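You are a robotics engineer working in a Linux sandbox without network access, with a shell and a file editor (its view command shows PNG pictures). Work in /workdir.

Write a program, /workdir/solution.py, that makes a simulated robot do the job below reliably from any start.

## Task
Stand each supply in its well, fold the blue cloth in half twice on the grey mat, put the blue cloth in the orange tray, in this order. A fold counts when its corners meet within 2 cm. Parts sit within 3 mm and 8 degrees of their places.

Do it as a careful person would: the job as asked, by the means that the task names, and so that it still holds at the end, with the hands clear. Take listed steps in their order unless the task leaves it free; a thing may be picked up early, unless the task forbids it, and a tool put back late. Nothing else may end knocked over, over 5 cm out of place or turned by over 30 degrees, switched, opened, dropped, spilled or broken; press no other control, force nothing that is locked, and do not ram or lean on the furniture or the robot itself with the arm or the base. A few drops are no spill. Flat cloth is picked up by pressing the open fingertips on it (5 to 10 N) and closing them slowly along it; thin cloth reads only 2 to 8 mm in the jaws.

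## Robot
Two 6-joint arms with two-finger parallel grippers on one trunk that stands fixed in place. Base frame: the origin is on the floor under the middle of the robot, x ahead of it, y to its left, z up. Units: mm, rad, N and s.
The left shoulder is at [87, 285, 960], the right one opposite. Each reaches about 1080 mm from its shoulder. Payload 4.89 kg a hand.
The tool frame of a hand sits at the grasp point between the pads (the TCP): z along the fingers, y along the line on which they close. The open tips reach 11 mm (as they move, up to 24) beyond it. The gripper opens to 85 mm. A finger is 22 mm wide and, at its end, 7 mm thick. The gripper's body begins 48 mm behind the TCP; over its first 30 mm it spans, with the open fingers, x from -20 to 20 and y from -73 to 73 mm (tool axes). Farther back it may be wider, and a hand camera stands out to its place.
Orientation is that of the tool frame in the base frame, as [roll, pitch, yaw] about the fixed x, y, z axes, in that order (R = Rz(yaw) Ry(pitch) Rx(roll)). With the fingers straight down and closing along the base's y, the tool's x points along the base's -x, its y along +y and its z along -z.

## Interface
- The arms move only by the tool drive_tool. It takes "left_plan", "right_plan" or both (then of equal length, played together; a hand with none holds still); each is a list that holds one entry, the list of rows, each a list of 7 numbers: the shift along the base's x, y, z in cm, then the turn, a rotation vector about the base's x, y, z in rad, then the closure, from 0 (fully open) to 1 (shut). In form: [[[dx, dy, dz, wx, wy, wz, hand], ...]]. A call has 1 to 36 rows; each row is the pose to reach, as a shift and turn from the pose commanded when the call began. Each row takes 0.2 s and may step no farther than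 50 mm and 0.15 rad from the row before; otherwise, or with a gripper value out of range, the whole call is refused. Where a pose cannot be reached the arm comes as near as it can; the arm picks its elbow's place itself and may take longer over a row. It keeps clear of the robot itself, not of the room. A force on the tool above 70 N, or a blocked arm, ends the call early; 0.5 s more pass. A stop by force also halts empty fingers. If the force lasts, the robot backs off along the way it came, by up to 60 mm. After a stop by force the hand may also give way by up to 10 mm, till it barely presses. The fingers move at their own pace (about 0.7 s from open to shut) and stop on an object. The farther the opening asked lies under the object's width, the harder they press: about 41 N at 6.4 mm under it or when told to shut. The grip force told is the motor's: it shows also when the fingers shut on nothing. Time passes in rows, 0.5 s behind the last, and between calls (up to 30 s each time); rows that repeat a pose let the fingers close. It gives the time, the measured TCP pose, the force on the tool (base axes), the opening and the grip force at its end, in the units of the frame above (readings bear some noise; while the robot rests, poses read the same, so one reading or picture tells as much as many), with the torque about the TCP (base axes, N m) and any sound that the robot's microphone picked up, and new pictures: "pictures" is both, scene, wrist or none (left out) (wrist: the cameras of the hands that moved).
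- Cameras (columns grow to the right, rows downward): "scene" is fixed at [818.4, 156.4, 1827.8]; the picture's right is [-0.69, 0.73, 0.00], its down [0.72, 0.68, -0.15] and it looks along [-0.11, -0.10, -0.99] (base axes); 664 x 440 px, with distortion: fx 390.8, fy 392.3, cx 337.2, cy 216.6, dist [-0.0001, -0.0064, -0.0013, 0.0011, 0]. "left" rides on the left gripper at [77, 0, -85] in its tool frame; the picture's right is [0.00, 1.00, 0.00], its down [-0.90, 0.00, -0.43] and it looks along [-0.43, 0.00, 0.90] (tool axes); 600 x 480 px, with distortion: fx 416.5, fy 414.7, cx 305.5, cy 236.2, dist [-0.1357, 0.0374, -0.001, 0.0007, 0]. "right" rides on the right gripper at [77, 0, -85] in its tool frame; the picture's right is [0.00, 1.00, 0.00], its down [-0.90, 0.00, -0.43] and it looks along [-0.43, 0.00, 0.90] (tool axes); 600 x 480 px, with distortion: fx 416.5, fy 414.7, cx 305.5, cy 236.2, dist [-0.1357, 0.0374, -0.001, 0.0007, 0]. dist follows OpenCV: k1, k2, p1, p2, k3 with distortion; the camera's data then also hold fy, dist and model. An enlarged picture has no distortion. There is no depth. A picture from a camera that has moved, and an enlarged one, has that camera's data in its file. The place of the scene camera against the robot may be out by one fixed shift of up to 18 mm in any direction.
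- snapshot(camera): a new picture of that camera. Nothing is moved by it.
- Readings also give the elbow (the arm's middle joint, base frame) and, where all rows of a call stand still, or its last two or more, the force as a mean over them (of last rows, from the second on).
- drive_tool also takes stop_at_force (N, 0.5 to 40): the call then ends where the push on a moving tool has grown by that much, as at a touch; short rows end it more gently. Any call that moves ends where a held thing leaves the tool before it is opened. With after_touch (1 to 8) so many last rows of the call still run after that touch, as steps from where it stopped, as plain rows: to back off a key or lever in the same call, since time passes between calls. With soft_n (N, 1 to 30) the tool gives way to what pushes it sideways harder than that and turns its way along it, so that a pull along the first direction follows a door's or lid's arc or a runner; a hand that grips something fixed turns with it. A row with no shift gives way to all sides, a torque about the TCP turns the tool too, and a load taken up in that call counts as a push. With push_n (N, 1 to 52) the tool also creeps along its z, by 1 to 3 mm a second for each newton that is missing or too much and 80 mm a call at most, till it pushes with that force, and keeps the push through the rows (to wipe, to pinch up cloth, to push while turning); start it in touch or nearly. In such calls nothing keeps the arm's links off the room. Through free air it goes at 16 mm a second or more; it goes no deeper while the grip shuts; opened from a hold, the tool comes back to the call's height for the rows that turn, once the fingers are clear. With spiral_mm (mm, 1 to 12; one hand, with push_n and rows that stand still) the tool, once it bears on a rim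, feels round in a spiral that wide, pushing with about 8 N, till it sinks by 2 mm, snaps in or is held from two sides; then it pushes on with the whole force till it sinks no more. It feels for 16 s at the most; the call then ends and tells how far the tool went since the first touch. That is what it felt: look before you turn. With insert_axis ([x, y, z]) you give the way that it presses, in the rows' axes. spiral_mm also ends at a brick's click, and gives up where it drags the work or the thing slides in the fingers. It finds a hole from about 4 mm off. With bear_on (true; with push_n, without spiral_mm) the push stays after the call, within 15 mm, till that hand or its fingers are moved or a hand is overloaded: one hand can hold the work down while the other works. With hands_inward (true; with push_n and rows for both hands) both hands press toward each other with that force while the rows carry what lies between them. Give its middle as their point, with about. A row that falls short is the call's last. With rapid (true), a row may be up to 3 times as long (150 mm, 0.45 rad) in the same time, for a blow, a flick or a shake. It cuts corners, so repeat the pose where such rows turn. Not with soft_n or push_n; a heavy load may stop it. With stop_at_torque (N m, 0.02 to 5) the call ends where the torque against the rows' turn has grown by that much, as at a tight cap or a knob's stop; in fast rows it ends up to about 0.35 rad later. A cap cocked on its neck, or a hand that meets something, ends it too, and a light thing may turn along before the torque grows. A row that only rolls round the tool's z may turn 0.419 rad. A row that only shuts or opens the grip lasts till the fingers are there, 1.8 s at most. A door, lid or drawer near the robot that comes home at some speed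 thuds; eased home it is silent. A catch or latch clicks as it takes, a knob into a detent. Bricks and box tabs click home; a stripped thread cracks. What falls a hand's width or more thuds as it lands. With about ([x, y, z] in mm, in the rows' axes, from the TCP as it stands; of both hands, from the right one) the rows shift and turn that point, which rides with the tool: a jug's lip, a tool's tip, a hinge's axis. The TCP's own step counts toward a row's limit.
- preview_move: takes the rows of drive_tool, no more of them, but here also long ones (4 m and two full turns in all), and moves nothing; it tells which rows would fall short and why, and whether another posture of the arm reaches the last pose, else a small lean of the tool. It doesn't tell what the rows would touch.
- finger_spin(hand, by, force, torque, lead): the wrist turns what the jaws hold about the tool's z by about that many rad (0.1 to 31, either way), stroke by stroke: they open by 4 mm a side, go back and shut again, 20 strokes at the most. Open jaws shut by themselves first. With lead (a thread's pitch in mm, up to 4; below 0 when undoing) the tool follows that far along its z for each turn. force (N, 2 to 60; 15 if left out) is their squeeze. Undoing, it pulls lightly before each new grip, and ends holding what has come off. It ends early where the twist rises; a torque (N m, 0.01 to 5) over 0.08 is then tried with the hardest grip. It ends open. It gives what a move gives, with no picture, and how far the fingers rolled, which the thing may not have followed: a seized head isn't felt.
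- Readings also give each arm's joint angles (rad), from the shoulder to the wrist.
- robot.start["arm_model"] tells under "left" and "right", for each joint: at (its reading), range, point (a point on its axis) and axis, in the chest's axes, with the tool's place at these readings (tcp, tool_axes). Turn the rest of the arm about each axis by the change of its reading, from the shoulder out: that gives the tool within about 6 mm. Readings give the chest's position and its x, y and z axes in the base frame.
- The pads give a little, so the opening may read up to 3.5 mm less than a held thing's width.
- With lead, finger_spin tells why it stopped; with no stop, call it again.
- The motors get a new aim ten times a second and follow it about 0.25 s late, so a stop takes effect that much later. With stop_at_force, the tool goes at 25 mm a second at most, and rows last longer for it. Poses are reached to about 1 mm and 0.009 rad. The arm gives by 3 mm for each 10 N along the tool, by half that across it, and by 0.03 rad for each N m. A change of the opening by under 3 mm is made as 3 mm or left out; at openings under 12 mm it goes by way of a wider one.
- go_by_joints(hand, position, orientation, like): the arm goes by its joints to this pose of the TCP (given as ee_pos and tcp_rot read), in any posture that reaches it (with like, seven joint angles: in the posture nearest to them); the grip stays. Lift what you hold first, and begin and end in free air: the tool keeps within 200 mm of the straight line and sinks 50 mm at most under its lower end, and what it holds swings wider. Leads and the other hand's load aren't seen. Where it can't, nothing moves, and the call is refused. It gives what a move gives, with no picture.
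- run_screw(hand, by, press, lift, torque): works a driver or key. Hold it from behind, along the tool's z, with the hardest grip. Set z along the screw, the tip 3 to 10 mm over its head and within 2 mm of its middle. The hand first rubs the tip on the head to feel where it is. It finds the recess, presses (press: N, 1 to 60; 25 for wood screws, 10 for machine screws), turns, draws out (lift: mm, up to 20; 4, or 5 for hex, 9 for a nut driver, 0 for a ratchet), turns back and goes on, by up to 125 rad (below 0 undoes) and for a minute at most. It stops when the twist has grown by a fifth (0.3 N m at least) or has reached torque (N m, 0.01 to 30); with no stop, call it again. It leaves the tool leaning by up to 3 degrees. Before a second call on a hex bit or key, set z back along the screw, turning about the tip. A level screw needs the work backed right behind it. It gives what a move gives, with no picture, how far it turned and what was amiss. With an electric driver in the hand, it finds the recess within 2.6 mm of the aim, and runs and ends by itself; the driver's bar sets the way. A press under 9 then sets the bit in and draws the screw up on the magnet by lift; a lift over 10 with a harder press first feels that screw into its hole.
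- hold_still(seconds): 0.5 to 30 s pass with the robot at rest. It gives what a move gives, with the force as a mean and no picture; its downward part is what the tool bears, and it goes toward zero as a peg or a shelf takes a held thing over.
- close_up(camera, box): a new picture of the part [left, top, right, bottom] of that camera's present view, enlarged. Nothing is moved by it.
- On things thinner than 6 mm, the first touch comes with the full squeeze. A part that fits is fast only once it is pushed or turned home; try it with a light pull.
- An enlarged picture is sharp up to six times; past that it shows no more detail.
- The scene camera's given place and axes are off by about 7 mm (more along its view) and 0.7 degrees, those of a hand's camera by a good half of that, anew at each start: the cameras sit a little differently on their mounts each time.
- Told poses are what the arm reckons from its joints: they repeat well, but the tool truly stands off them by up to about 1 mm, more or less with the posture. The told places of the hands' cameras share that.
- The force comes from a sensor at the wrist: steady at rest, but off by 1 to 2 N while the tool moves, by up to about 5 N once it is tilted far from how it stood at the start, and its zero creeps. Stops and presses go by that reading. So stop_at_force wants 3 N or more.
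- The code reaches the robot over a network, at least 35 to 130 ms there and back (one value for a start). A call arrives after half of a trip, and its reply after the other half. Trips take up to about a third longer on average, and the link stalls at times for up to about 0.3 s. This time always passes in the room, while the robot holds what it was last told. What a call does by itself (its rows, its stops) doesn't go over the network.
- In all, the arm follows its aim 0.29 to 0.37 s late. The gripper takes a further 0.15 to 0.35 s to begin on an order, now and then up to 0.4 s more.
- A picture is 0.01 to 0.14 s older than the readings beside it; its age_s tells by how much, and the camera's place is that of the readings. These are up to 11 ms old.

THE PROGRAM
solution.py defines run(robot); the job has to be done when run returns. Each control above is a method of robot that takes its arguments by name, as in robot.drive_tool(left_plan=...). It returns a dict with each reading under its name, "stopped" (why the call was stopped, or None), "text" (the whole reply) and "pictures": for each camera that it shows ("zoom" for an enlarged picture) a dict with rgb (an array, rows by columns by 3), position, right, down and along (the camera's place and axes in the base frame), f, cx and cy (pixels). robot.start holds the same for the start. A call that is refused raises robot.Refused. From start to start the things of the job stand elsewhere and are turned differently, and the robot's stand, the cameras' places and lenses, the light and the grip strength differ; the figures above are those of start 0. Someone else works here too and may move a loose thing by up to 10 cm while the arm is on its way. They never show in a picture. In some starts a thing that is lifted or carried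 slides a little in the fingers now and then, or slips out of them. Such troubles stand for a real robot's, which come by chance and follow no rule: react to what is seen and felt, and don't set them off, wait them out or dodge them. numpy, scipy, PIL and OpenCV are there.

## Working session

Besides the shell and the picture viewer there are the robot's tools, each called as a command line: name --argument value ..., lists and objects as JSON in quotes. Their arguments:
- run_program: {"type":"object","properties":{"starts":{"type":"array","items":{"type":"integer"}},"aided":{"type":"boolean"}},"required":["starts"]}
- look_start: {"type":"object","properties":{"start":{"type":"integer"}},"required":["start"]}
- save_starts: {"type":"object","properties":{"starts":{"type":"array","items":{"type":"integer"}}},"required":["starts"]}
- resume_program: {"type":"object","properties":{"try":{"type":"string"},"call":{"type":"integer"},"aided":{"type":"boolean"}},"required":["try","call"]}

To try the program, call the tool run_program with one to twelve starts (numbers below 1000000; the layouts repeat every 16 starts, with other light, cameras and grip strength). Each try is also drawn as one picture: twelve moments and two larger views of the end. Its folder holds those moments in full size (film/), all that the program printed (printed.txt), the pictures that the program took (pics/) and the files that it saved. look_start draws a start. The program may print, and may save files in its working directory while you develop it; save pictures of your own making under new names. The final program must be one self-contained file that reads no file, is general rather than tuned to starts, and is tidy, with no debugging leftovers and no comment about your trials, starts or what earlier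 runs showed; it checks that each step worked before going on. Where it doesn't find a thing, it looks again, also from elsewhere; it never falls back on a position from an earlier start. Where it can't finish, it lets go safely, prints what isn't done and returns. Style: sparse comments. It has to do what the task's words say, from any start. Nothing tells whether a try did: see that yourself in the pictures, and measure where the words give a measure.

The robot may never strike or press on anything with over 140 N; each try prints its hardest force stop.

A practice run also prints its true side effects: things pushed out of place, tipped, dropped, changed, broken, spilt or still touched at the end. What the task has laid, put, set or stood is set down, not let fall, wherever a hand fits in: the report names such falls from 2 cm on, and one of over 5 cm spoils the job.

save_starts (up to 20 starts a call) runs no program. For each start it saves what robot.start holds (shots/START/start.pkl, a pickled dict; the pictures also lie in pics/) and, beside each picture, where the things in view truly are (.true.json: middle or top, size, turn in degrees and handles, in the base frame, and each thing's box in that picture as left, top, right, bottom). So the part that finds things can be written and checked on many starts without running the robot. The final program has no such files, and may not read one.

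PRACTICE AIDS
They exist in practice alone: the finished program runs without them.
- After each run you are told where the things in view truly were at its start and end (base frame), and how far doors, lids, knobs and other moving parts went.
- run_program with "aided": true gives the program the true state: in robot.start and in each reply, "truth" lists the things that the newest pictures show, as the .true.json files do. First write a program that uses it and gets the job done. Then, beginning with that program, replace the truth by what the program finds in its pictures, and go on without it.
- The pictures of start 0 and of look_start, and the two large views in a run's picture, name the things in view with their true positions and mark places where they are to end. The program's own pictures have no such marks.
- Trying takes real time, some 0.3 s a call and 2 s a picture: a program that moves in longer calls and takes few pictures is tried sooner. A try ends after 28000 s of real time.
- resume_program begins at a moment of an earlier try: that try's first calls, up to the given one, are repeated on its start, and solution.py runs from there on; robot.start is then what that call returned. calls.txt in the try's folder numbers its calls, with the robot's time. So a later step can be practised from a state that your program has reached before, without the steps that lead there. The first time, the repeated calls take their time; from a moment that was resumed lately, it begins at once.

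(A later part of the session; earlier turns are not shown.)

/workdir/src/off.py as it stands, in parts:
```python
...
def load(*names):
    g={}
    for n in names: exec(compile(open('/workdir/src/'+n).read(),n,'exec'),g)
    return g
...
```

run_program --starts '[124,126,133,134,135,136,137,138,139,140,141,142]'

```text
start 124: the program ran to its end; ended at 652 s after 286 calls; force stops 0; side effects: none; picture: runs/058_start124/film.png
truly, at the start (base frame, mm): glue stick middle [800.0, 135.0, 784.0], turned 30.0 degrees; small alcohol bottle middle [643.0, 396.0, 792.0], turned 21.0 degrees; grease pot middle [646.0, 139.0, 768.0], turned 72.0 degrees; dust brush middle [682.0, 239.0, 779.0], turned -82.0 degrees; scouring block middle [676.0, 301.0, 770.0], turned 171.0 degrees; blue cloth middle [771.0, -165.0, 759.0], its own corners [[789.0, -45.0, 744.0], [797.0, -149.0, 743.0], [852.0, -239.0, 743.0], [670.0, -167.0, 743.0]], 34% lying open; grey mat top [815.0, -150.0, 742.0], turned -90.0 degrees; care tray top [800.0, -470.0, 744.0], turned -90.0 degrees
truly, at the end (base frame, mm): glue stick middle [860.0, 285.0, 792.0], turned 30.0 degrees; small alcohol bottle middle [859.0, 238.0, 800.0], turned 97.0 degrees; grease pot middle [860.0, 185.0, 776.0], turned 72.0 degrees; dust brush middle [860.0, 137.0, 787.0], turned -82.0 degrees; scouring block middle [859.0, 92.0, 778.0], turned 90.0 degrees; blue cloth middle [798.0, -462.0, 749.0], its own corners [[736.0, -518.0, 748.0], [741.0, -521.0, 745.0], [744.0, -520.0, 753.0], [738.0, -529.0, 745.0]], 27% lying open; grey mat top [815.0, -150.0, 742.0], turned -90.0 degrees; care tray top [800.0, -470.0, 744.0], turned -90.0 degrees; orange tray middle [800.0, -470.0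, 751.0], turned -90.0 degrees
Done: the supplies stand in their wells and the cloth lies folded in the tray.

start 126: the program ran to its end; ended at 824 s after 329 calls; force stops 0; side effects: none; picture: runs/058_start126/film.png
truly, at the start (base frame, mm): glue stick middle [708.0, 268.0, 784.0], turned 149.0 degrees; small alcohol bottle middle [743.0, 350.0, 792.0], turned 128.0 degrees; grease pot middle [633.0, 201.0, 768.0], turned 135.0 degrees; dust brush middle [754.0, 402.0, 779.0], turned -92.0 degrees; scouring block middle [638.0, 325.0, 770.0], turned -11.0 degrees; blue cloth middle [827.0, 24.0, 760.0], its own corners [[838.0, 137.0, 744.0], [839.0, 51.0, 743.0], [913.0, -40.0, 743.0], [756.0, -18.0, 743.0]], 33% lying open; grey mat top [815.0, 0.0, 742.0], turned -90.0 degrees; care tray top [800.0, -320.0, 744.0], turned -90.0 degrees; orange tray middle [800.0, -320.0, 751.0], turned -90.0 degrees
truly, at the end (base frame, mm): glue stick middle [860.0, 435.0, 792.0], turned 166.0 degrees; small alcohol bottle middle [860.0, 386.0, 800.0], turned 115.0 degrees; grease pot middle [860.0, 335.0, 776.0], turned -18.0 degrees; dust brush middle [859.0, 287.0, 787.0], turned -168.0 degrees; scouring block middle [858.0, 241.0, 778.0], turned -90.0 degrees; blue cloth middle [803.0, -317.0, 748.0], its own corners [[747.0, -254.0, 746.0], [749.0, -252.0, 745.0], [745.0, -258.0, 750.0], [738.0, -263.0, 745.0]], 28% lying open; grey mat top [815.0, 0.0, 742.0], turned -90.0 degrees; care tray top [800.0, -320.0, 744.0], turned -90.0 degrees
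Done: the supplies stand in their wells and the cloth lies folded in the tray.

start 133: the program ran to its end; ended at 697 s after 291 calls; force stops 0; side effects: none; picture: runs/058_start133/film.png
truly, at the start (base frame, mm): glue stick middle [771.0, 306.0, 784.0], turned 52.0 degrees; small alcohol bottle middle [735.0, 197.0, 793.0], turned -2.0 degrees; grease pot middle [708.0, 483.0, 768.0], turned -30.0 degrees; dust brush middle [827.0, 461.0, 779.0], turned -52.0 degrees; scouring block middle [696.0, 377.0, 770.0], turned 158.0 degrees; blue cloth middle [908.0, -4.0, 760.0], its own corners [[872.0, 100.0, 743.0], [911.0, 12.0, 743.0], [1003.0, -34.0, 743.0], [819.0, -42.0, 743.0]], 31% lying open; grey mat top [865.0, 0.0, 742.0], turned -90.0 degrees; care tray top [850.0, -320.0, 744.0], turned -90.0 degrees; orange tray middle [850.0, -320.0, 751.0], turned -90.0 degrees
truly, at the end (base frame, mm): glue stick middle [910.0, 435.0, 792.0], turned 52.0 degrees; small alcohol bottle middle [909.0, 386.0, 800.0], turned -48.0 degrees; grease pot middle [910.0, 335.0, 776.0], turned 45.0 degrees; dust brush middle [909.0, 288.0, 787.0], turned -53.0 degrees; scouring block middle [909.0, 241.0, 778.0], turned 91.0 degrees; blue cloth middle [861.0, -322.0, 749.0], its own corners [[800.0, -259.0, 750.0], [798.0, -276.0, 750.0], [798.0, -260.0, 748.0], [803.0, -261.0, 748.0]], 27% lying open; grey mat top [865.0, 0.0, 742.0], turned -90.0 degrees; care tray top [850.0, -320.0, 744.0], turned -90.0 degrees
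Done: the supplies stand in their wells and the cloth lies folded in the tray.

start 134: the program ran to its end; ended at 861 s after 364 calls; force stops 0; side effects: none; picture: runs/058_start134/film.png
truly, at the start (base frame, mm): glue stick middle [797.0, 190.0, 784.0], turned -104.0 degrees; small alcohol bottle middle [690.0, 417.0, 792.0], turned -92.0 degrees; grease pot middle [694.0, 339.0, 768.0], turned -96.0 degrees; dust brush middle [646.0, 245.0, 779.0], turned -93.0 degrees; scouring block middle [785.0, 288.0, 770.0], turned -160.0 degrees; blue cloth middle [774.0, -30.0, 761.0], its own corners [[764.0, 78.0, 743.0], [785.0, -15.0, 743.0], [860.0, -85.0, 743.0], [682.0, -43.0, 743.0]], 30% lying open; grey mat top [815.0, -50.0, 742.0], turned -90.0 degrees; care tray top [800.0, -370.0, 744.0], turned -90.0 degrees
truly, at the end (base frame, mm): glue stick middle [860.0, 384.0, 792.0], turned -178.0 degrees; small alcohol bottle middle [860.0, 336.0, 800.0], turned -92.0 degrees; grease pot middle [859.0, 284.0, 776.0], turned -170.0 degrees; dust brush middle [859.0, 237.0, 787.0], turned -178.0 degrees; scouring block middle [860.0, 191.0, 778.0], turned -90.0 degrees; blue cloth middle [798.0, -373.0, 748.0], its own corners [[744.0, -310.0, 750.0], [741.0, -315.0, 756.0], [735.0, -312.0, 747.0], [740.0, -311.0, 748.0]], 27% lying open; grey mat top [815.0, -50.0, 742.0], turned -90.0 degrees; care tray top [800.0, -370.0, 744.0], turned -90.0 degrees; orange tray middle [800.0, -370.0, 751.0], turned -90.0 degrees
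Done: the supplies stand in their wells and the cloth lies folded in the tray.

start 135: the program ran to its end; ended at 971 s after 424 calls; force stops 0; side effects: none; picture: runs/058_start135/film.png
truly, at the start (base frame, mm): glue stick middle [852.0, 297.0, 784.0], turned 159.0 degrees; small alcohol bottle middle [743.0, 312.0, 792.0], turned 167.0 degrees; grease pot middle [729.0, 189.0, 768.0], turned 4.0 degrees; dust brush middle [691.0, 273.0, 779.0], turned -114.0 degrees; scouring block middle [757.0, 388.0, 770.0], turned 93.0 degrees; blue cloth middle [865.0, -102.0, 759.0], its own corners [[881.0, 14.0, 744.0], [892.0, -81.0, 743.0], [944.0, -158.0, 743.0], [764.0, -114.0, 743.0]], 32% lying open; grey mat top [865.0, -100.0, 742.0], turned -90.0 degrees; care tray top [850.0, -420.0, 744.0], turned -90.0 degrees; orange tray middle [850.0, -420.0, 751.0], turned -90.0 degrees
truly, at the end (base frame, mm): glue stick middle [910.0, 334.0, 792.0], turned 158.0 degrees; small alcohol bottle middle [910.0, 286.0, 800.0], turned 77.0 degrees; grease pot middle [910.0, 234.0, 776.0], turned 4.0 degrees; dust brush middle [910.0, 187.0, 787.0], turned 170.0 degrees; scouring block middle [909.0, 141.0, 778.0], turned 90.0 degrees; blue cloth middle [850.0, -423.0, 748.0], its own corners [[790.0, -362.0, 754.0], [786.0, -366.0, 745.0], [787.0, -365.0, 747.0], [794.0, -357.0, 746.0]], 27% lying open; grey mat top [865.0, -100.0, 742.0], turned -90.0 degrees; care tray top [850.0, -420.0, 744.0], turned -90.0 degrees
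Done: the supplies stand in their wells and the cloth lies folded in the tray.

start 136: the program ran to its end; ended at 766 s after 323 calls; force stops 0; side effects: none; picture: runs/058_start136/film.png
truly, at the start (base frame, mm): glue stick middle [632.0, 152.0, 784.0], turned -168.0 degrees; small alcohol bottle middle [697.0, 156.0, 792.0], turned -67.0 degrees; grease pot middle [731.0, 68.0, 768.0], turned 19.0 degrees; dust brush middle [758.0, 304.0, 779.0], turned -116.0 degrees; scouring block middle [786.0, 423.0, 770.0], turned -149.0 degrees; blue cloth middle [814.0, -185.0, 757.0], its own corners [[901.0, -93.0, 744.0], [842.0, -170.0, 743.0], [870.0, -285.0, 743.0], [705.0, -166.0, 743.0]], 36% lying open; grey mat top [815.0, -150.0, 742.0], turned -90.0 degrees; care tray top [800.0, -470.0, 744.0], turned -90.0 degrees; orange tray middle [800.0, -470.0, 751.0], turned -90.0 degrees
truly, at the end (base frame, mm): glue stick middle [859.0, 284.0, 792.0], turned 132.0 degrees; small alcohol bottle middle [860.0, 236.0, 800.0], turned -67.0 degrees; grease pot middle [859.0, 184.0, 776.0], turned -22.0 degrees; dust brush middle [859.0, 137.0, 787.0], turned -153.0 degrees; scouring block middle [859.0, 92.0, 778.0], turned -91.0 degrees; blue cloth middle [800.0, -470.0, 748.0], its own corners [[741.0, -406.0, 748.0], [743.0, -416.0, 755.0], [741.0, -408.0, 745.0], [742.0, -407.0, 746.0]], 27% lying open; grey mat top [815.0, -150.0, 742.0], turned -90.0 degrees; care tray top [800.0, -470.0, 744.0], turned -90.0 degrees; orange tray middle [800.0, -470.0, 751.0], turned -90.0 degrees
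Done: the supplies stand in their wells and the cloth lies folded in the tray.

start 137: the program ran to its end; ended at 672 s after 283 calls; force stops 0; side effects: none; picture: runs/058_start137/film.png
truly, at the start (base frame, mm): glue stick middle [741.0, 253.0, 784.0], turned -86.0 degrees; small alcohol bottle middle [781.0, 408.0, 792.0], turned -90.0 degrees; grease pot middle [768.0, 178.0, 768.0], turned -150.0 degrees; dust brush middle [743.0, 302.0, 779.0], turned -102.0 degrees; scouring block middle [701.0, 208.0, 770.0], turned 96.0 degrees; blue cloth middle [823.0, -65.0, 762.0], its own corners [[818.0, 45.0, 744.0], [847.0, -39.0, 743.0], [904.0, -114.0, 743.0], [732.0, -85.0, 743.0]], 30% lying open; grey mat top [865.0, -50.0, 742.0], turned -90.0 degrees; care tray top [850.0, -370.0, 744.0], turned -90.0 degrees
truly, at the end (base frame, mm): glue stick middle [909.0, 384.0, 792.0], turned -86.0 degrees; small alcohol bottle middle [910.0, 336.0, 800.0], turned -90.0 degrees; grease pot middle [909.0, 284.0, 776.0], turned 150.0 degrees; dust brush middle [909.0, 237.0, 787.0], turned -57.0 degrees; scouring block middle [909.0, 191.0, 778.0], turned 90.0 degrees; blue cloth middle [849.0, -369.0, 748.0], its own corners [[786.0, -429.0, 747.0], [788.0, -428.0, 745.0], [787.0, -424.0, 750.0], [793.0, -431.0, 748.0]], 27% lying open; grey mat top [865.0, -50.0, 742.0], turned -90.0 degrees; care tray top [850.0, -370.0, 744.0], turned -90.0 degrees
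Done: the supplies stand in their wells and the cloth lies folded in the tray.

start 138: the program ran to its end; ended at 544 s after 246 calls; force stops 0; side effects: none; picture: runs/058_start138/film.png
truly, at the start (base frame, mm): glue stick middle [764.0, 356.0, 784.0], turned 42.0 degrees; small alcohol bottle middle [638.0, 215.0, 792.0], turned 168.0 degrees; grease pot middle [759.0, 126.0, 768.0], turned -16.0 degrees; dust brush middle [695.0, 297.0, 779.0], turned -116.0 degrees; scouring block middle [721.0, 222.0, 770.0], turned -77.0 degrees; blue cloth middle [815.0, -89.0, 758.0], its own corners [[831.0, 24.0, 743.0], [843.0, -72.0, 743.0], [884.0, -160.0, 743.0], [717.0, -87.0, 743.0]], 33% lying open; grey mat top [815.0, -100.0, 742.0], turned -90.0 degrees; care tray top [800.0, -420.0, 744.0], turned -90.0 degrees
truly, at the end (base frame, mm): glue stick middle [860.0, 335.0, 792.0], turned 42.0 degrees; small alcohol bottle middle [859.0, 286.0, 800.0], turned 122.0 degrees; grease pot middle [860.0, 234.0, 776.0], turned -16.0 degrees; dust brush middle [859.0, 187.0, 787.0], turned 170.0 degrees; scouring block middle [860.0, 142.0, 778.0], turned -90.0 degrees; blue cloth middle [798.0, -422.0, 748.0], its own corners [[740.0, -361.0, 752.0], [738.0, -363.0, 745.0], [737.0, -366.0, 747.0], [740.0, -359.0, 749.0]], 27% lying open; grey mat top [815.0, -100.0, 742.0], turned -90.0 degrees; care tray top [800.0, -420.0, 744.0], turned -90.0 degrees; orange tray middle [800.0, -420.0, 751.0], turned -90.0 degrees
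Done: the supplies stand in their wells and the cloth lies folded in the tray.

start 139: the program ran to its end; ended at 644 s after 279 calls; force stops 0; side effects: none; picture: runs/058_start139/film.png
truly, at the start (base frame, mm): glue stick middle [798.0, 351.0, 784.0], turned 110.0 degrees; small alcohol bottle middle [763.0, 197.0, 792.0], turned 157.0 degrees; grease pot middle [651.0, 202.0, 768.0], turned 49.0 degrees; dust brush middle [636.0, 254.0, 779.0], turned -105.0 degrees; scouring block middle [670.0, 357.0, 770.0], turned 136.0 degrees; blue cloth middle [866.0, -179.0, 760.0], its own corners [[856.0, -70.0, 752.0], [832.0, -152.0, 743.0], [940.0, -272.0, 753.0], [782.0, -162.0, 743.0]], 34% lying open; grey mat top [815.0, -150.0, 742.0], turned -90.0 degrees; care tray top [800.0, -470.0, 744.0], turned -90.0 degrees
truly, at the end (base frame, mm): glue stick middle [859.0, 285.0, 792.0], turned 35.0 degrees; small alcohol bottle middle [860.0, 236.0, 800.0], turned 157.0 degrees; grease pot middle [859.0, 185.0, 776.0], turned -10.0 degrees; dust brush middle [859.0, 137.0, 787.0], turned -75.0 degrees; scouring block middle [859.0, 91.0, 778.0], turned 90.0 degrees; blue cloth middle [803.0, -474.0, 749.0], its own corners [[747.0, -415.0, 745.0], [749.0, -413.0, 751.0], [734.0, -413.0, 745.0], [751.0, -412.0, 746.0]], 26% lying open; grey mat top [815.0, -150.0, 742.0], turned -90.0 degrees; care tray top [800.0, -470.0, 744.0], turned -90.0 degrees; orange tray middle [800.0, -470.0, 751.0], turned -90.0 degrees
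Done: the supplies stand in their wells and the cloth lies folded in the tray.

start 140: the program ran to its end; ended at 692 s after 294 calls; force stops 0; side effects: none; picture: runs/058_start140/film.png
truly, at the start (base frame, mm): glue stick middle [800.0, 135.0, 784.0], turned 30.0 degrees; small alcohol bottle middle [643.0, 396.0, 792.0], turned 21.0 degrees; grease pot middle [646.0, 139.0, 768.0], turned 72.0 degrees; dust brush middle [682.0, 239.0, 779.0], turned -82.0 degrees; scouring block middle [676.0, 301.0, 770.0], turned 171.0 degrees; blue cloth middle [771.0, -165.0, 759.0], its own corners [[789.0, -45.0, 744.0], [797.0, -149.0, 743.0], [852.0, -239.0, 743.0], [670.0, -167.0, 743.0]], 34% lying open; grey mat top [815.0, -150.0, 742.0], turned -90.0 degrees; care tray top [800.0, -470.0, 744.0], turned -90.0 degrees; orange tray middle [800.0, -470.0, 751.0], turned -90.0 degrees
truly, at the end (base frame, mm): glue stick middle [860.0, 285.0, 792.0], turned 30.0 degrees; small alcohol bottle middle [859.0, 238.0, 800.0], turned 98.0 degrees; grease pot middle [860.0, 185.0, 776.0], turned 72.0 degrees; dust brush middle [859.0, 137.0, 787.0], turned -97.0 degrees; scouring block middle [859.0, 92.0, 778.0], turned 90.0 degrees; blue cloth middle [807.0, -469.0, 748.0], its own corners [[739.0, -413.0, 749.0], [747.0, -416.0, 747.0], [743.0, -413.0, 746.0], [745.0, -412.0, 752.0]], 27% lying open; grey mat top [815.0, -150.0, 742.0], turned -90.0 degrees; care tray top [800.0, -470.0, 744.0], turned -90.0 degrees; orange tray middle [800.0, -470.0, 751.0], turned -90.0 degrees
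Done: the supplies stand in their wells and the cloth lies folded in the tray.

start 141: the program ran to its end; ended at 658 s after 265 calls; force stops 0; side effects: none; picture: runs/058_start141/film.png
truly, at the start (base frame, mm): glue stick middle [658.0, 247.0, 784.0], turned 48.0 degrees; small alcohol bottle middle [732.0, 240.0, 792.0], turned -35.0 degrees; grease pot middle [691.0, 316.0, 768.0], turned 31.0 degrees; dust brush middle [778.0, 444.0, 779.0], turned -91.0 degrees; scouring block middle [663.0, 375.0, 770.0], turned 71.0 degrees; blue cloth middle [823.0, -48.0, 759.0], its own corners [[791.0, 59.0, 744.0], [824.0, -27.0, 743.0], [923.0, -108.0, 743.0], [728.0, -76.0, 743.0]], 33% lying open; grey mat top [815.0, 0.0, 742.0], turned -90.0 degrees; care tray top [800.0, -320.0, 744.0], turned -90.0 degrees; orange tray middle [800.0, -320.0, 751.0], turned -90.0 degrees
truly, at the end (base frame, mm): glue stick middle [859.0, 434.0, 792.0], turned -31.0 degrees; small alcohol bottle middle [859.0, 387.0, 800.0], turned -42.0 degrees; grease pot middle [859.0, 335.0, 776.0], turned 28.0 degrees; dust brush middle [860.0, 288.0, 787.0], turned -91.0 degrees; scouring block middle [858.0, 241.0, 778.0], turned 90.0 degrees; blue cloth middle [798.0, -320.0, 749.0], its own corners [[742.0, -256.0, 751.0], [746.0, -258.0, 745.0], [742.0, -262.0, 747.0], [744.0, -250.0, 749.0]], 27% lying open; grey mat top [815.0, 0.0, 742.0], turned -90.0 degrees; care tray top [800.0, -320.0, 744.0], turned -90.0 degrees
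Done: the supplies stand in their wells and the cloth lies folded in the tray.

start 142: the program ran to its end; ended at 794 s after 329 calls; force stops 0; side effects: none; picture: runs/058_start142/film.png
truly, at the start (base frame, mm): glue stick middle [708.0, 268.0, 784.0], turned 149.0 degrees; small alcohol bottle middle [743.0, 350.0, 792.0], turned 128.0 degrees; grease pot middle [633.0, 201.0, 768.0], turned 135.0 degrees; dust brush middle [754.0, 402.0, 779.0], turned -92.0 degrees; scouring block middle [638.0, 325.0, 770.0], turned -11.0 degrees; blue cloth middle [827.0, 24.0, 760.0], its own corners [[838.0, 137.0, 744.0], [839.0, 51.0, 743.0], [913.0, -40.0, 743.0], [756.0, -18.0, 743.0]], 33% lying open; grey mat top [815.0, 0.0, 742.0], turned -90.0 degrees; care tray top [800.0, -320.0, 744.0], turned -90.0 degrees; orange tray middle [800.0, -320.0, 751.0], turned -90.0 degrees
truly, at the end (base frame, mm): glue stick middle [860.0, 435.0, 792.0], turned 164.0 degrees; small alcohol bottle middle [859.0, 386.0, 800.0], turned 130.0 degrees; grease pot middle [859.0, 334.0, 776.0], turned 138.0 degrees; dust brush middle [859.0, 287.0, 787.0], turned -169.0 degrees; scouring block middle [858.0, 241.0, 778.0], turned -90.0 degrees; blue cloth middle [796.0, -312.0, 748.0], its own corners [[740.0, -371.0, 747.0], [737.0, -371.0, 745.0], [736.0, -372.0, 753.0], [740.0, -376.0, 748.0]], 27% lying open; grey mat top [815.0, 0.0, 742.0], turned -90.0 degrees; care tray top [800.0, -320.0, 744.0], turned -90.0 degrees
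Done: the supplies stand in their wells and the cloth lies folded in the tray.
```

```bash
cd /workdir; python3 - <<'EOF'
import numpy as np
from scipy.spatial.distance import pdist
C={124:[[736,-518,748],[741,-521,745],[744,-520,753],[738,-529,745]],
126:[[747,-254,746],[749,-252,745],[745,-258,750],[738,-263,745]],
133:[[800,-259,750],[798,-276,750],[798,-260,748],[803,-261,748]],
134:[[744,-310,750],[741,-315,756],[735,-312,747],[740,-311,748]],
135:[[790,-362,754],[786,-366,745],[787,-365,747],[794,-357,746]],
136:[[741,-406,748],[743,-416,755],[741,-408,745],[742,-407,746]],
137:[[786,-429,747],[788,-428,745],[787,-424,750],[793,-431,748]],
138:[[740,-361,752],[738,-363,745],[737,-366,747],[740,-359,749]],
139:[[747,-415,745],[749,-413,751],[734,-413,745],[751,-412,746]],
140:[[739,-413,749],[747,-416,747],[743,-413,746],[745,-412,752]],
141:[[742,-256,751],[746,-258,745],[742,-262,747],[744,-250,749]],
142:[[740,-371,747],[737,-371,745],[736,-372,753],[740,-376,748]]}
for k,c in C.items(): print(k, pdist(c).max().round(1))
EOF
ls shots/12 shots/12/pics; python3 -c "
import json
for t in json.load(open('/workdir/shots/12/pics/000_scene.true.json')): print(t)
" | cut -c1-400
```

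```text
124 13.5
126 15.6
133 17.1
134 11.2
135 12.1
136 13.0
137 9.4
138 7.9
139 17.1
140 8.8
141 12.3
142 8.1
shots/12:
pics
start.pkl

shots/12/pics:
000_left.json
000_left.png
000_left.true.json
000_right.json
000_right.png
000_right.true.json
000_scene.json
000_scene.png
000_scene.true.json
time_s
things
```

View /workdir/runs/058_start140/film.png

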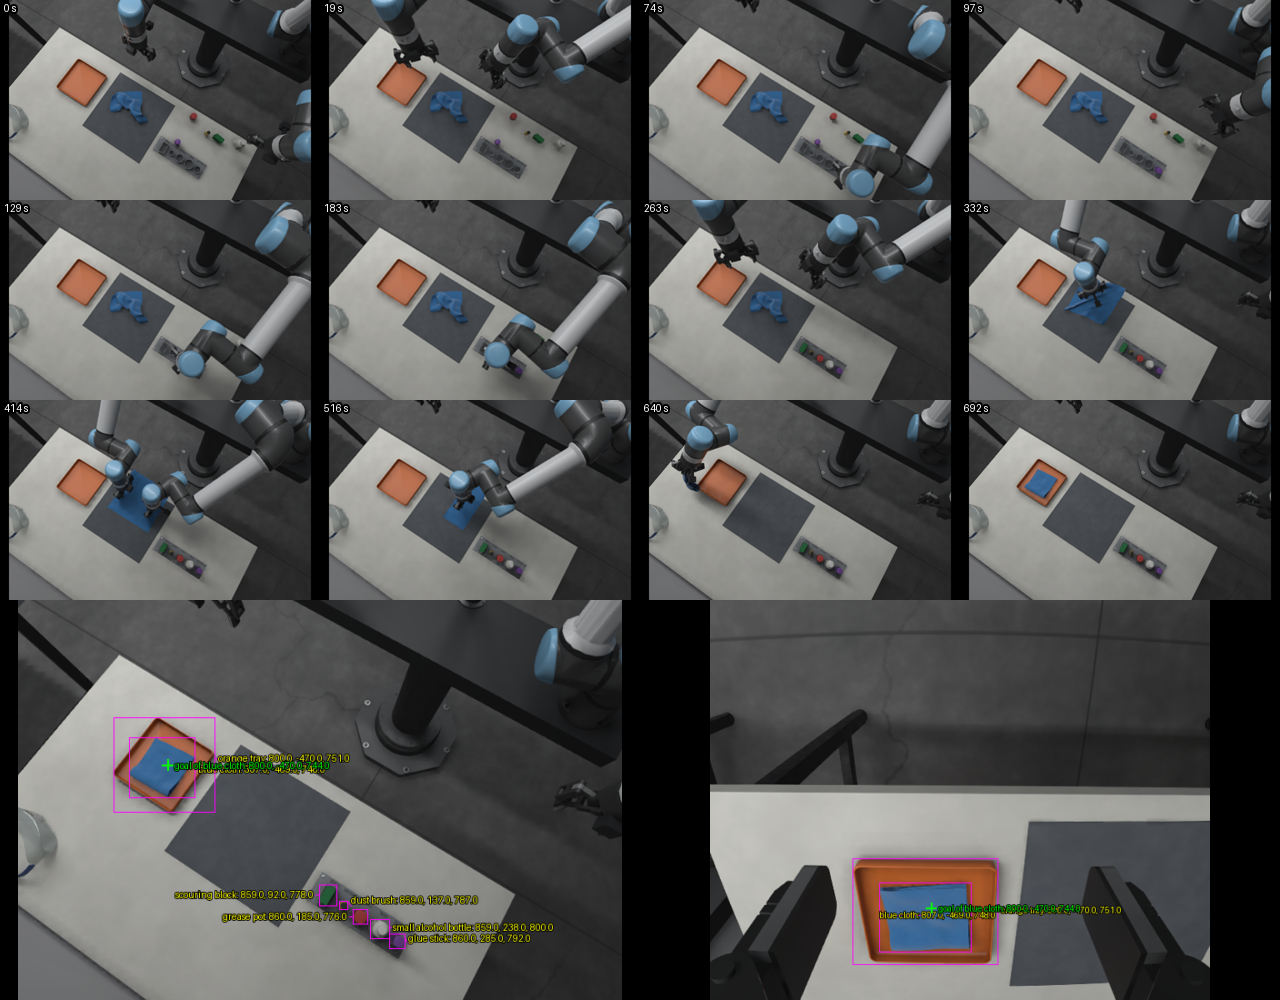

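```bash
cd /workdir; python3 -c "
import json
for t in json.load(open('/workdir/shots/12/pics/000_scene.true.json'))['things']: print(t)
" | cut -c1-330; ls runs/058_start133/film; for s in 124 126 133 134 135 136 137 138 139 140 141 142; do echo $s $(cat runs/058_start$s/printed.txt | head -3); done
```

```text
{'name': 'glue stick', 'centre': [800.0, 135.0, 784.0], 'size': [26.0, 26.0, 88.0], 'yaw': 30.0, 'tilt': 0, 'foot_top_z': [740.0, 828.0], 'box': [456, 215, 478, 237]}
{'name': 'small alcohol bottle', 'centre': [643.0, 396.0, 792.0], 'size': [38.0, 38.0, 104.0], 'yaw': 21.0, 'tilt': 0, 'foot_top_z': [740.0, 844.0], 'box': [509, 101, 538, 135]}
{'name': 'grease pot', 'centre': [646.0, 139.0, 768.0], 'size': [32.0, 32.0, 56.0], 'yaw': 72.0, 'tilt': 0, 'foot_top_z': [740.0, 796.0], 'box': [420, 159, 439, 182]}
{'name': 'dust brush', 'centre': [682.0, 239.0, 779.0], 'size': [19.0, 19.0, 78.0], 'yaw': -82.0, 'tilt': 0, 'foot_top_z': [740.0, 818.0], 'box': [467, 153, 484, 174]}
{'name': 'scouring block', 'centre': [676.0, 301.0, 770.0], 'size': [24.0, 46.0, 60.0], 'yaw': 171.0, 'tilt': 0, 'foot_top_z': [740.0, 800.0], 'box': [482, 138, 510, 163]}
{'name': 'blue cloth', 'centre': [771.0, -165.0, 759.0], 'corners': [[788.0, -280.0, 757.0], [852.0, -239.0, 743.0], [789.0, -45.0, 744.0], [670.0, -167.0, 743.0]], 'top_z': 803.0, 'own_corners': [[789.0, -45.0, 744.0], [797.0, -149.0, 743.0], [852.0, -239.0, 743.0], [670.0, -167.0, 743.0]], 'lies_open': 0.34, 'box': [290, 245, 
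{'name': 'grey mat', 'top': [815.0, -150.0, 742.0], 'size': [360.0, 350.0], 'yaw': -90.0}
{'name': 'care tray', 'top': [800.0, -470.0, 744.0], 'size': [194.0, 194.0], 'yaw': -90.0}
{'name': 'orange tray', 'centre': [800.0, -470.0, 751.0], 'size': [200.0, 200.0, 22.0], 'yaw': -90.0, 'tilt': 0, 'foot_top_z': [740.0, 762.0], 'box': [153, 301, 280, 436]}
00_0s.png
01_20s.png
02_51s.png
03_89s.png
04_119s.png
05_162s.png
06_232s.png
07_300s.png
08_377s.png
09_467s.png
10_614s.png
11_697s.png
124 Done: the supplies stand in their wells and the cloth lies folded in the tray.
126 Done: the supplies stand in their wells and the cloth lies folded in the tray.
133 Done: the supplies stand in their wells and the cloth lies folded in the tray.
134 Done: the supplies stand in their wells and the cloth lies folded in the tray.
135 Done: the supplies stand in their wells and the cloth lies folded in the tray.
136 Done: the supplies stand in their wells and the cloth lies folded in the tray.
137 Done: the supplies stand in their wells and the cloth lies folded in the tray.
138 Done: the supplies stand in their wells and the cloth lies folded in the tray.
139 Done: the supplies stand in their wells and the cloth lies folded in the tray.
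140 Done: the supplies stand in their wells and the cloth lies folded in the tray.
141 Done: the supplies stand in their wells and the cloth lies folded in the tray.
142 Done: the supplies stand in their wells and the cloth lies folded in the tray.
```

```bash
cd /workdir; python3 - <<'EOF'
import glob, json, numpy as np
from PIL import Image, ImageDraw
S=[124,126,133,134,135,136,137,138,139,140,141,142]
m=Image.new('RGB',(6*330,4*264))
for i,s in enumerate(S):
    z=sorted(glob.glob(f'runs/058_start{s}/pics/*_zoom.png'))
    l=sorted(glob.glob(f'runs/058_start{s}/pics/*_left.png'))
    for j,f in enumerate((z[-2],l[-1])):
        im=Image.open(f).convert('RGB').resize((330,264)); ImageDraw.Draw(im).text((3,3),f'{s} {f[-12:]}',fill='yellow')
        m.paste(im,((i%3*2+j)*330,i//3*264))
m.save('view/m.png')
EOF
```

```text
(no output)
```

View /workdir/view/m.png

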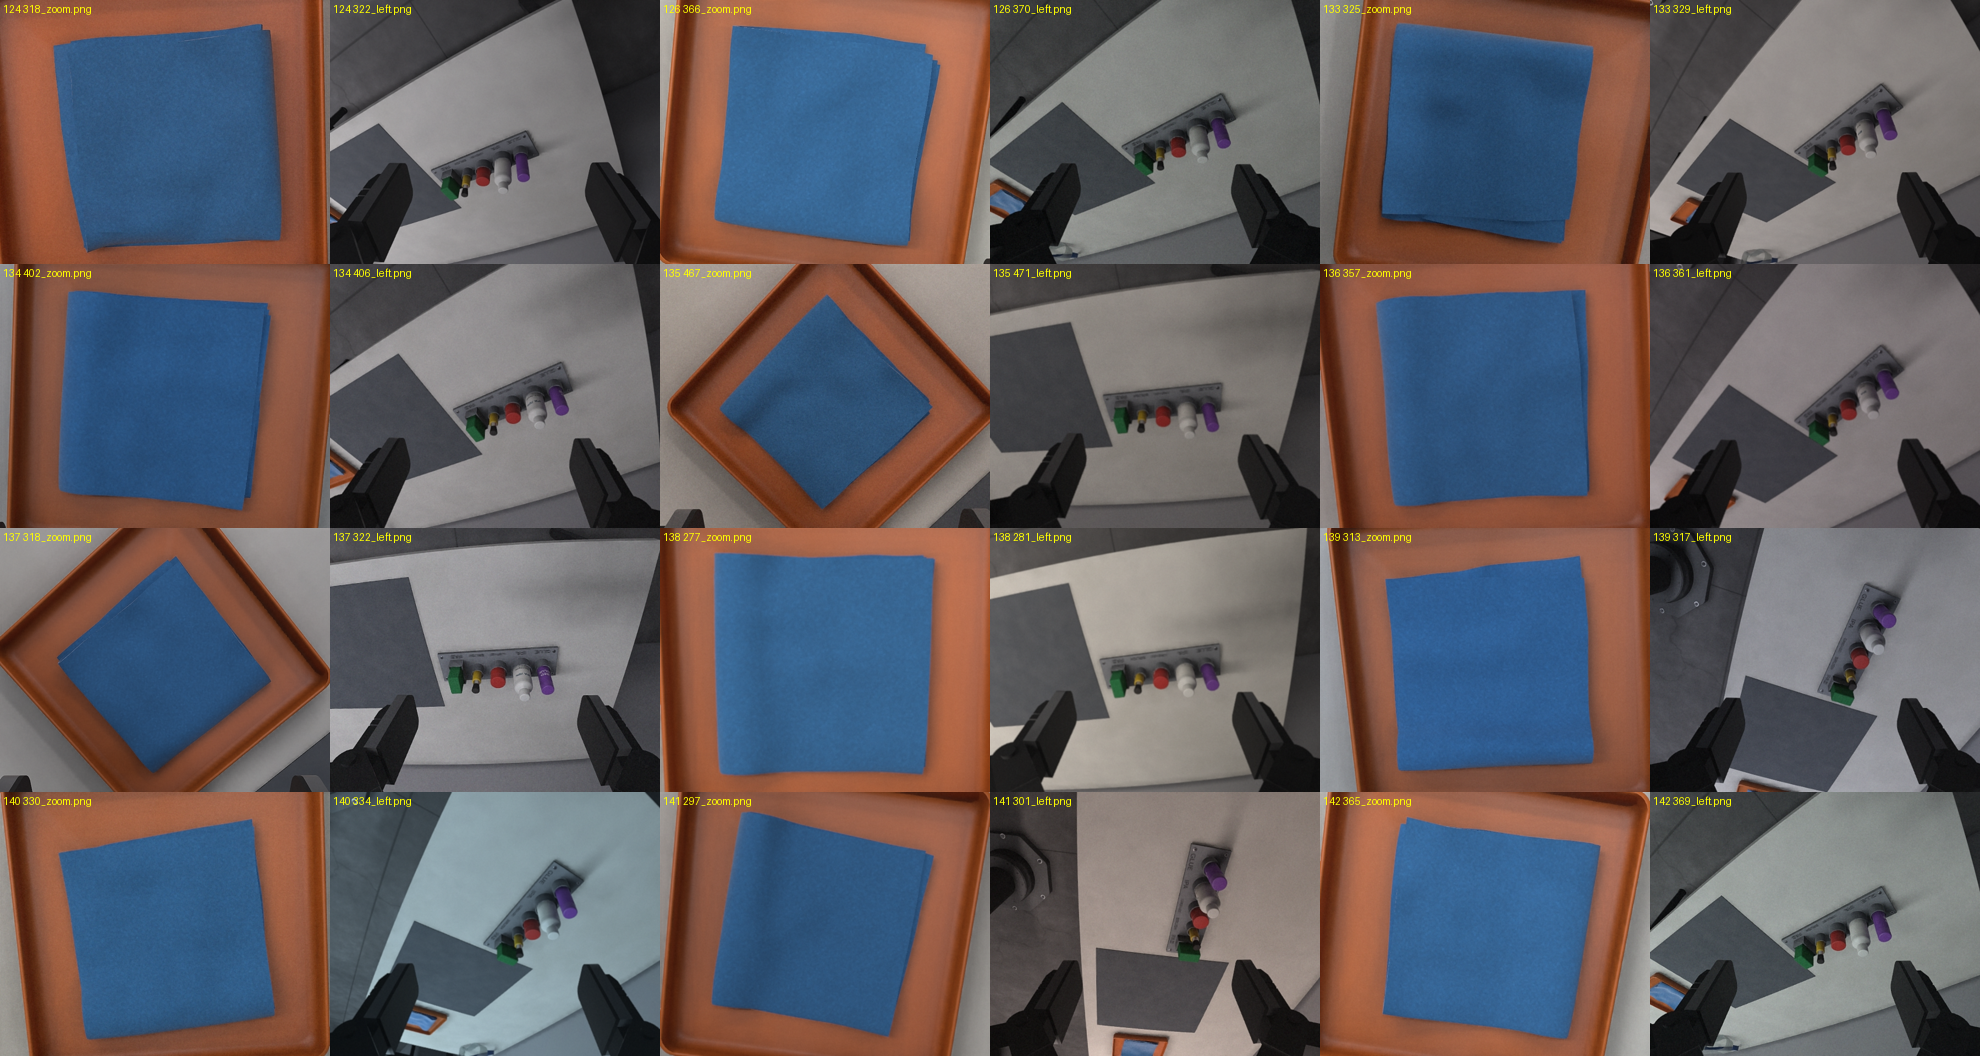

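```bash
cd /workdir; cmp solution.py final_058.py && echo same; grep -n -i -E "open\(|pickle|truth|note\(|rep\(|keep\(|debug|trial|start [0-9]|imwrite|import |print\(" solution.py; grep -n "#" solution.py | cut -c1-170; sed -n 1,40p solution.py
```

```text
same
6:from collections import namedtuple
7:from itertools import combinations, islice, permutations, product
9:import cv2
10:import numpy as np
11:from scipy import ndimage, optimize
12:from scipy.spatial.distance import cdist
13:from scipy.spatial.transform import Rotation as Rot
2102:        print("Done: the supplies stand in their wells and the cloth lies folded in the tray.")
2104:        print(f"Not done: {', '.join(undone)} ({reason}).")
29:# ---------------------------------------------------------------- geometry
171:# ---------------------------------------------------------------- the robot
322:# ---------------------------------------------------------------- planning
324:# Where a hand is wanted, with the lean along and across its yaw that it would like. With level, the lean
325:# across is kept. With a hold, it is the fingertips' lower edge that comes to the point.
480:# ---------------------------------------------------------------- the bench
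743:# ---------------------------------------------------------------- seeing the cloth
956:# ---------------------------------------------------------------- handling the cloth
958:# Fingertips on the cloth: the point between them, the heading they close along, the heading that is to lie
959:# along the line of the hands, the stroke that leads to the point, and where a leaning hand goes in further.
962:# The cloth ends as a rectangle of width and length that begins margin before the line of the hands.
963:# It is drawn over the mat by drag; with a span, the hands are first parted about that far, till it is taut.
982:# The least that the jaws read on one, two and four layers.
984:# How much longer than its share of the sheet the two sides of a neat fold may measure together.
986:# How far a layer may stay short of an open corner after the first and the second fold.
1651:# ---------------------------------------------------------------- seeing the supplies
1653:# Hue (None for white), the least match that is sure, height at which the fingertips take it, its side as pairs of
1654:# height and half width, the levels of that profile that show as edges, and half its length if it is a block.
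1667:# The middle of a thing, its direction, how well it matched and, if it lies, the height of its axis.
1757:        # The bare strip of table before the mat is as pale and as wide as the bottle.
1779:# ---------------------------------------------------------------- handling the supplies
1784:# The gripper as boxes: from and to what distance behind the fingertips, half width, and spread beyond the pads.
2076:# ---------------------------------------------------------------- the job
"""Stands the supplies in their wells, folds the cloth twice on the mat and lays it in the tray.

A pose is six numbers: the point between the shut fingertips, the yaw (the hand camera sits behind
that direction) and the lean, a level vector toward which the fingers tip.
"""
from collections import namedtuple
from itertools import combinations, islice, permutations, product

import cv2
import numpy as np
from scipy import ndimage, optimize
from scipy.spatial.distance import cdist
from scipy.spatial.transform import Rotation as Rot

HANDS = ("left", "right")
OTHER = {"left": "right", "right": "left"}
FULL_OPENING = 85.0
TIP = 24.0
CAMERA_PLACE = np.array([77.0, 0.0, -85.0])
CAMERA_TILT = 0.445
LINKS, FOREARM, KNUCKLES, FINGERS = slice(0, 49), slice(18, 36), slice(63, 72), slice(72, 81)
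CORNER_SIGNS = np.array([(1, 1), (-1, 1), (-1, -1), (1, -1)])


class Failure(Exception):
    pass


# ---------------------------------------------------------------- geometry

def norm(v):
    return float(np.linalg.norm(v))


def unit(v):
    return np.asarray(v, float) / max(norm(v), 1e-9)


def heading(v):
    return float(np.arctan2(v[1], v[0]))
```

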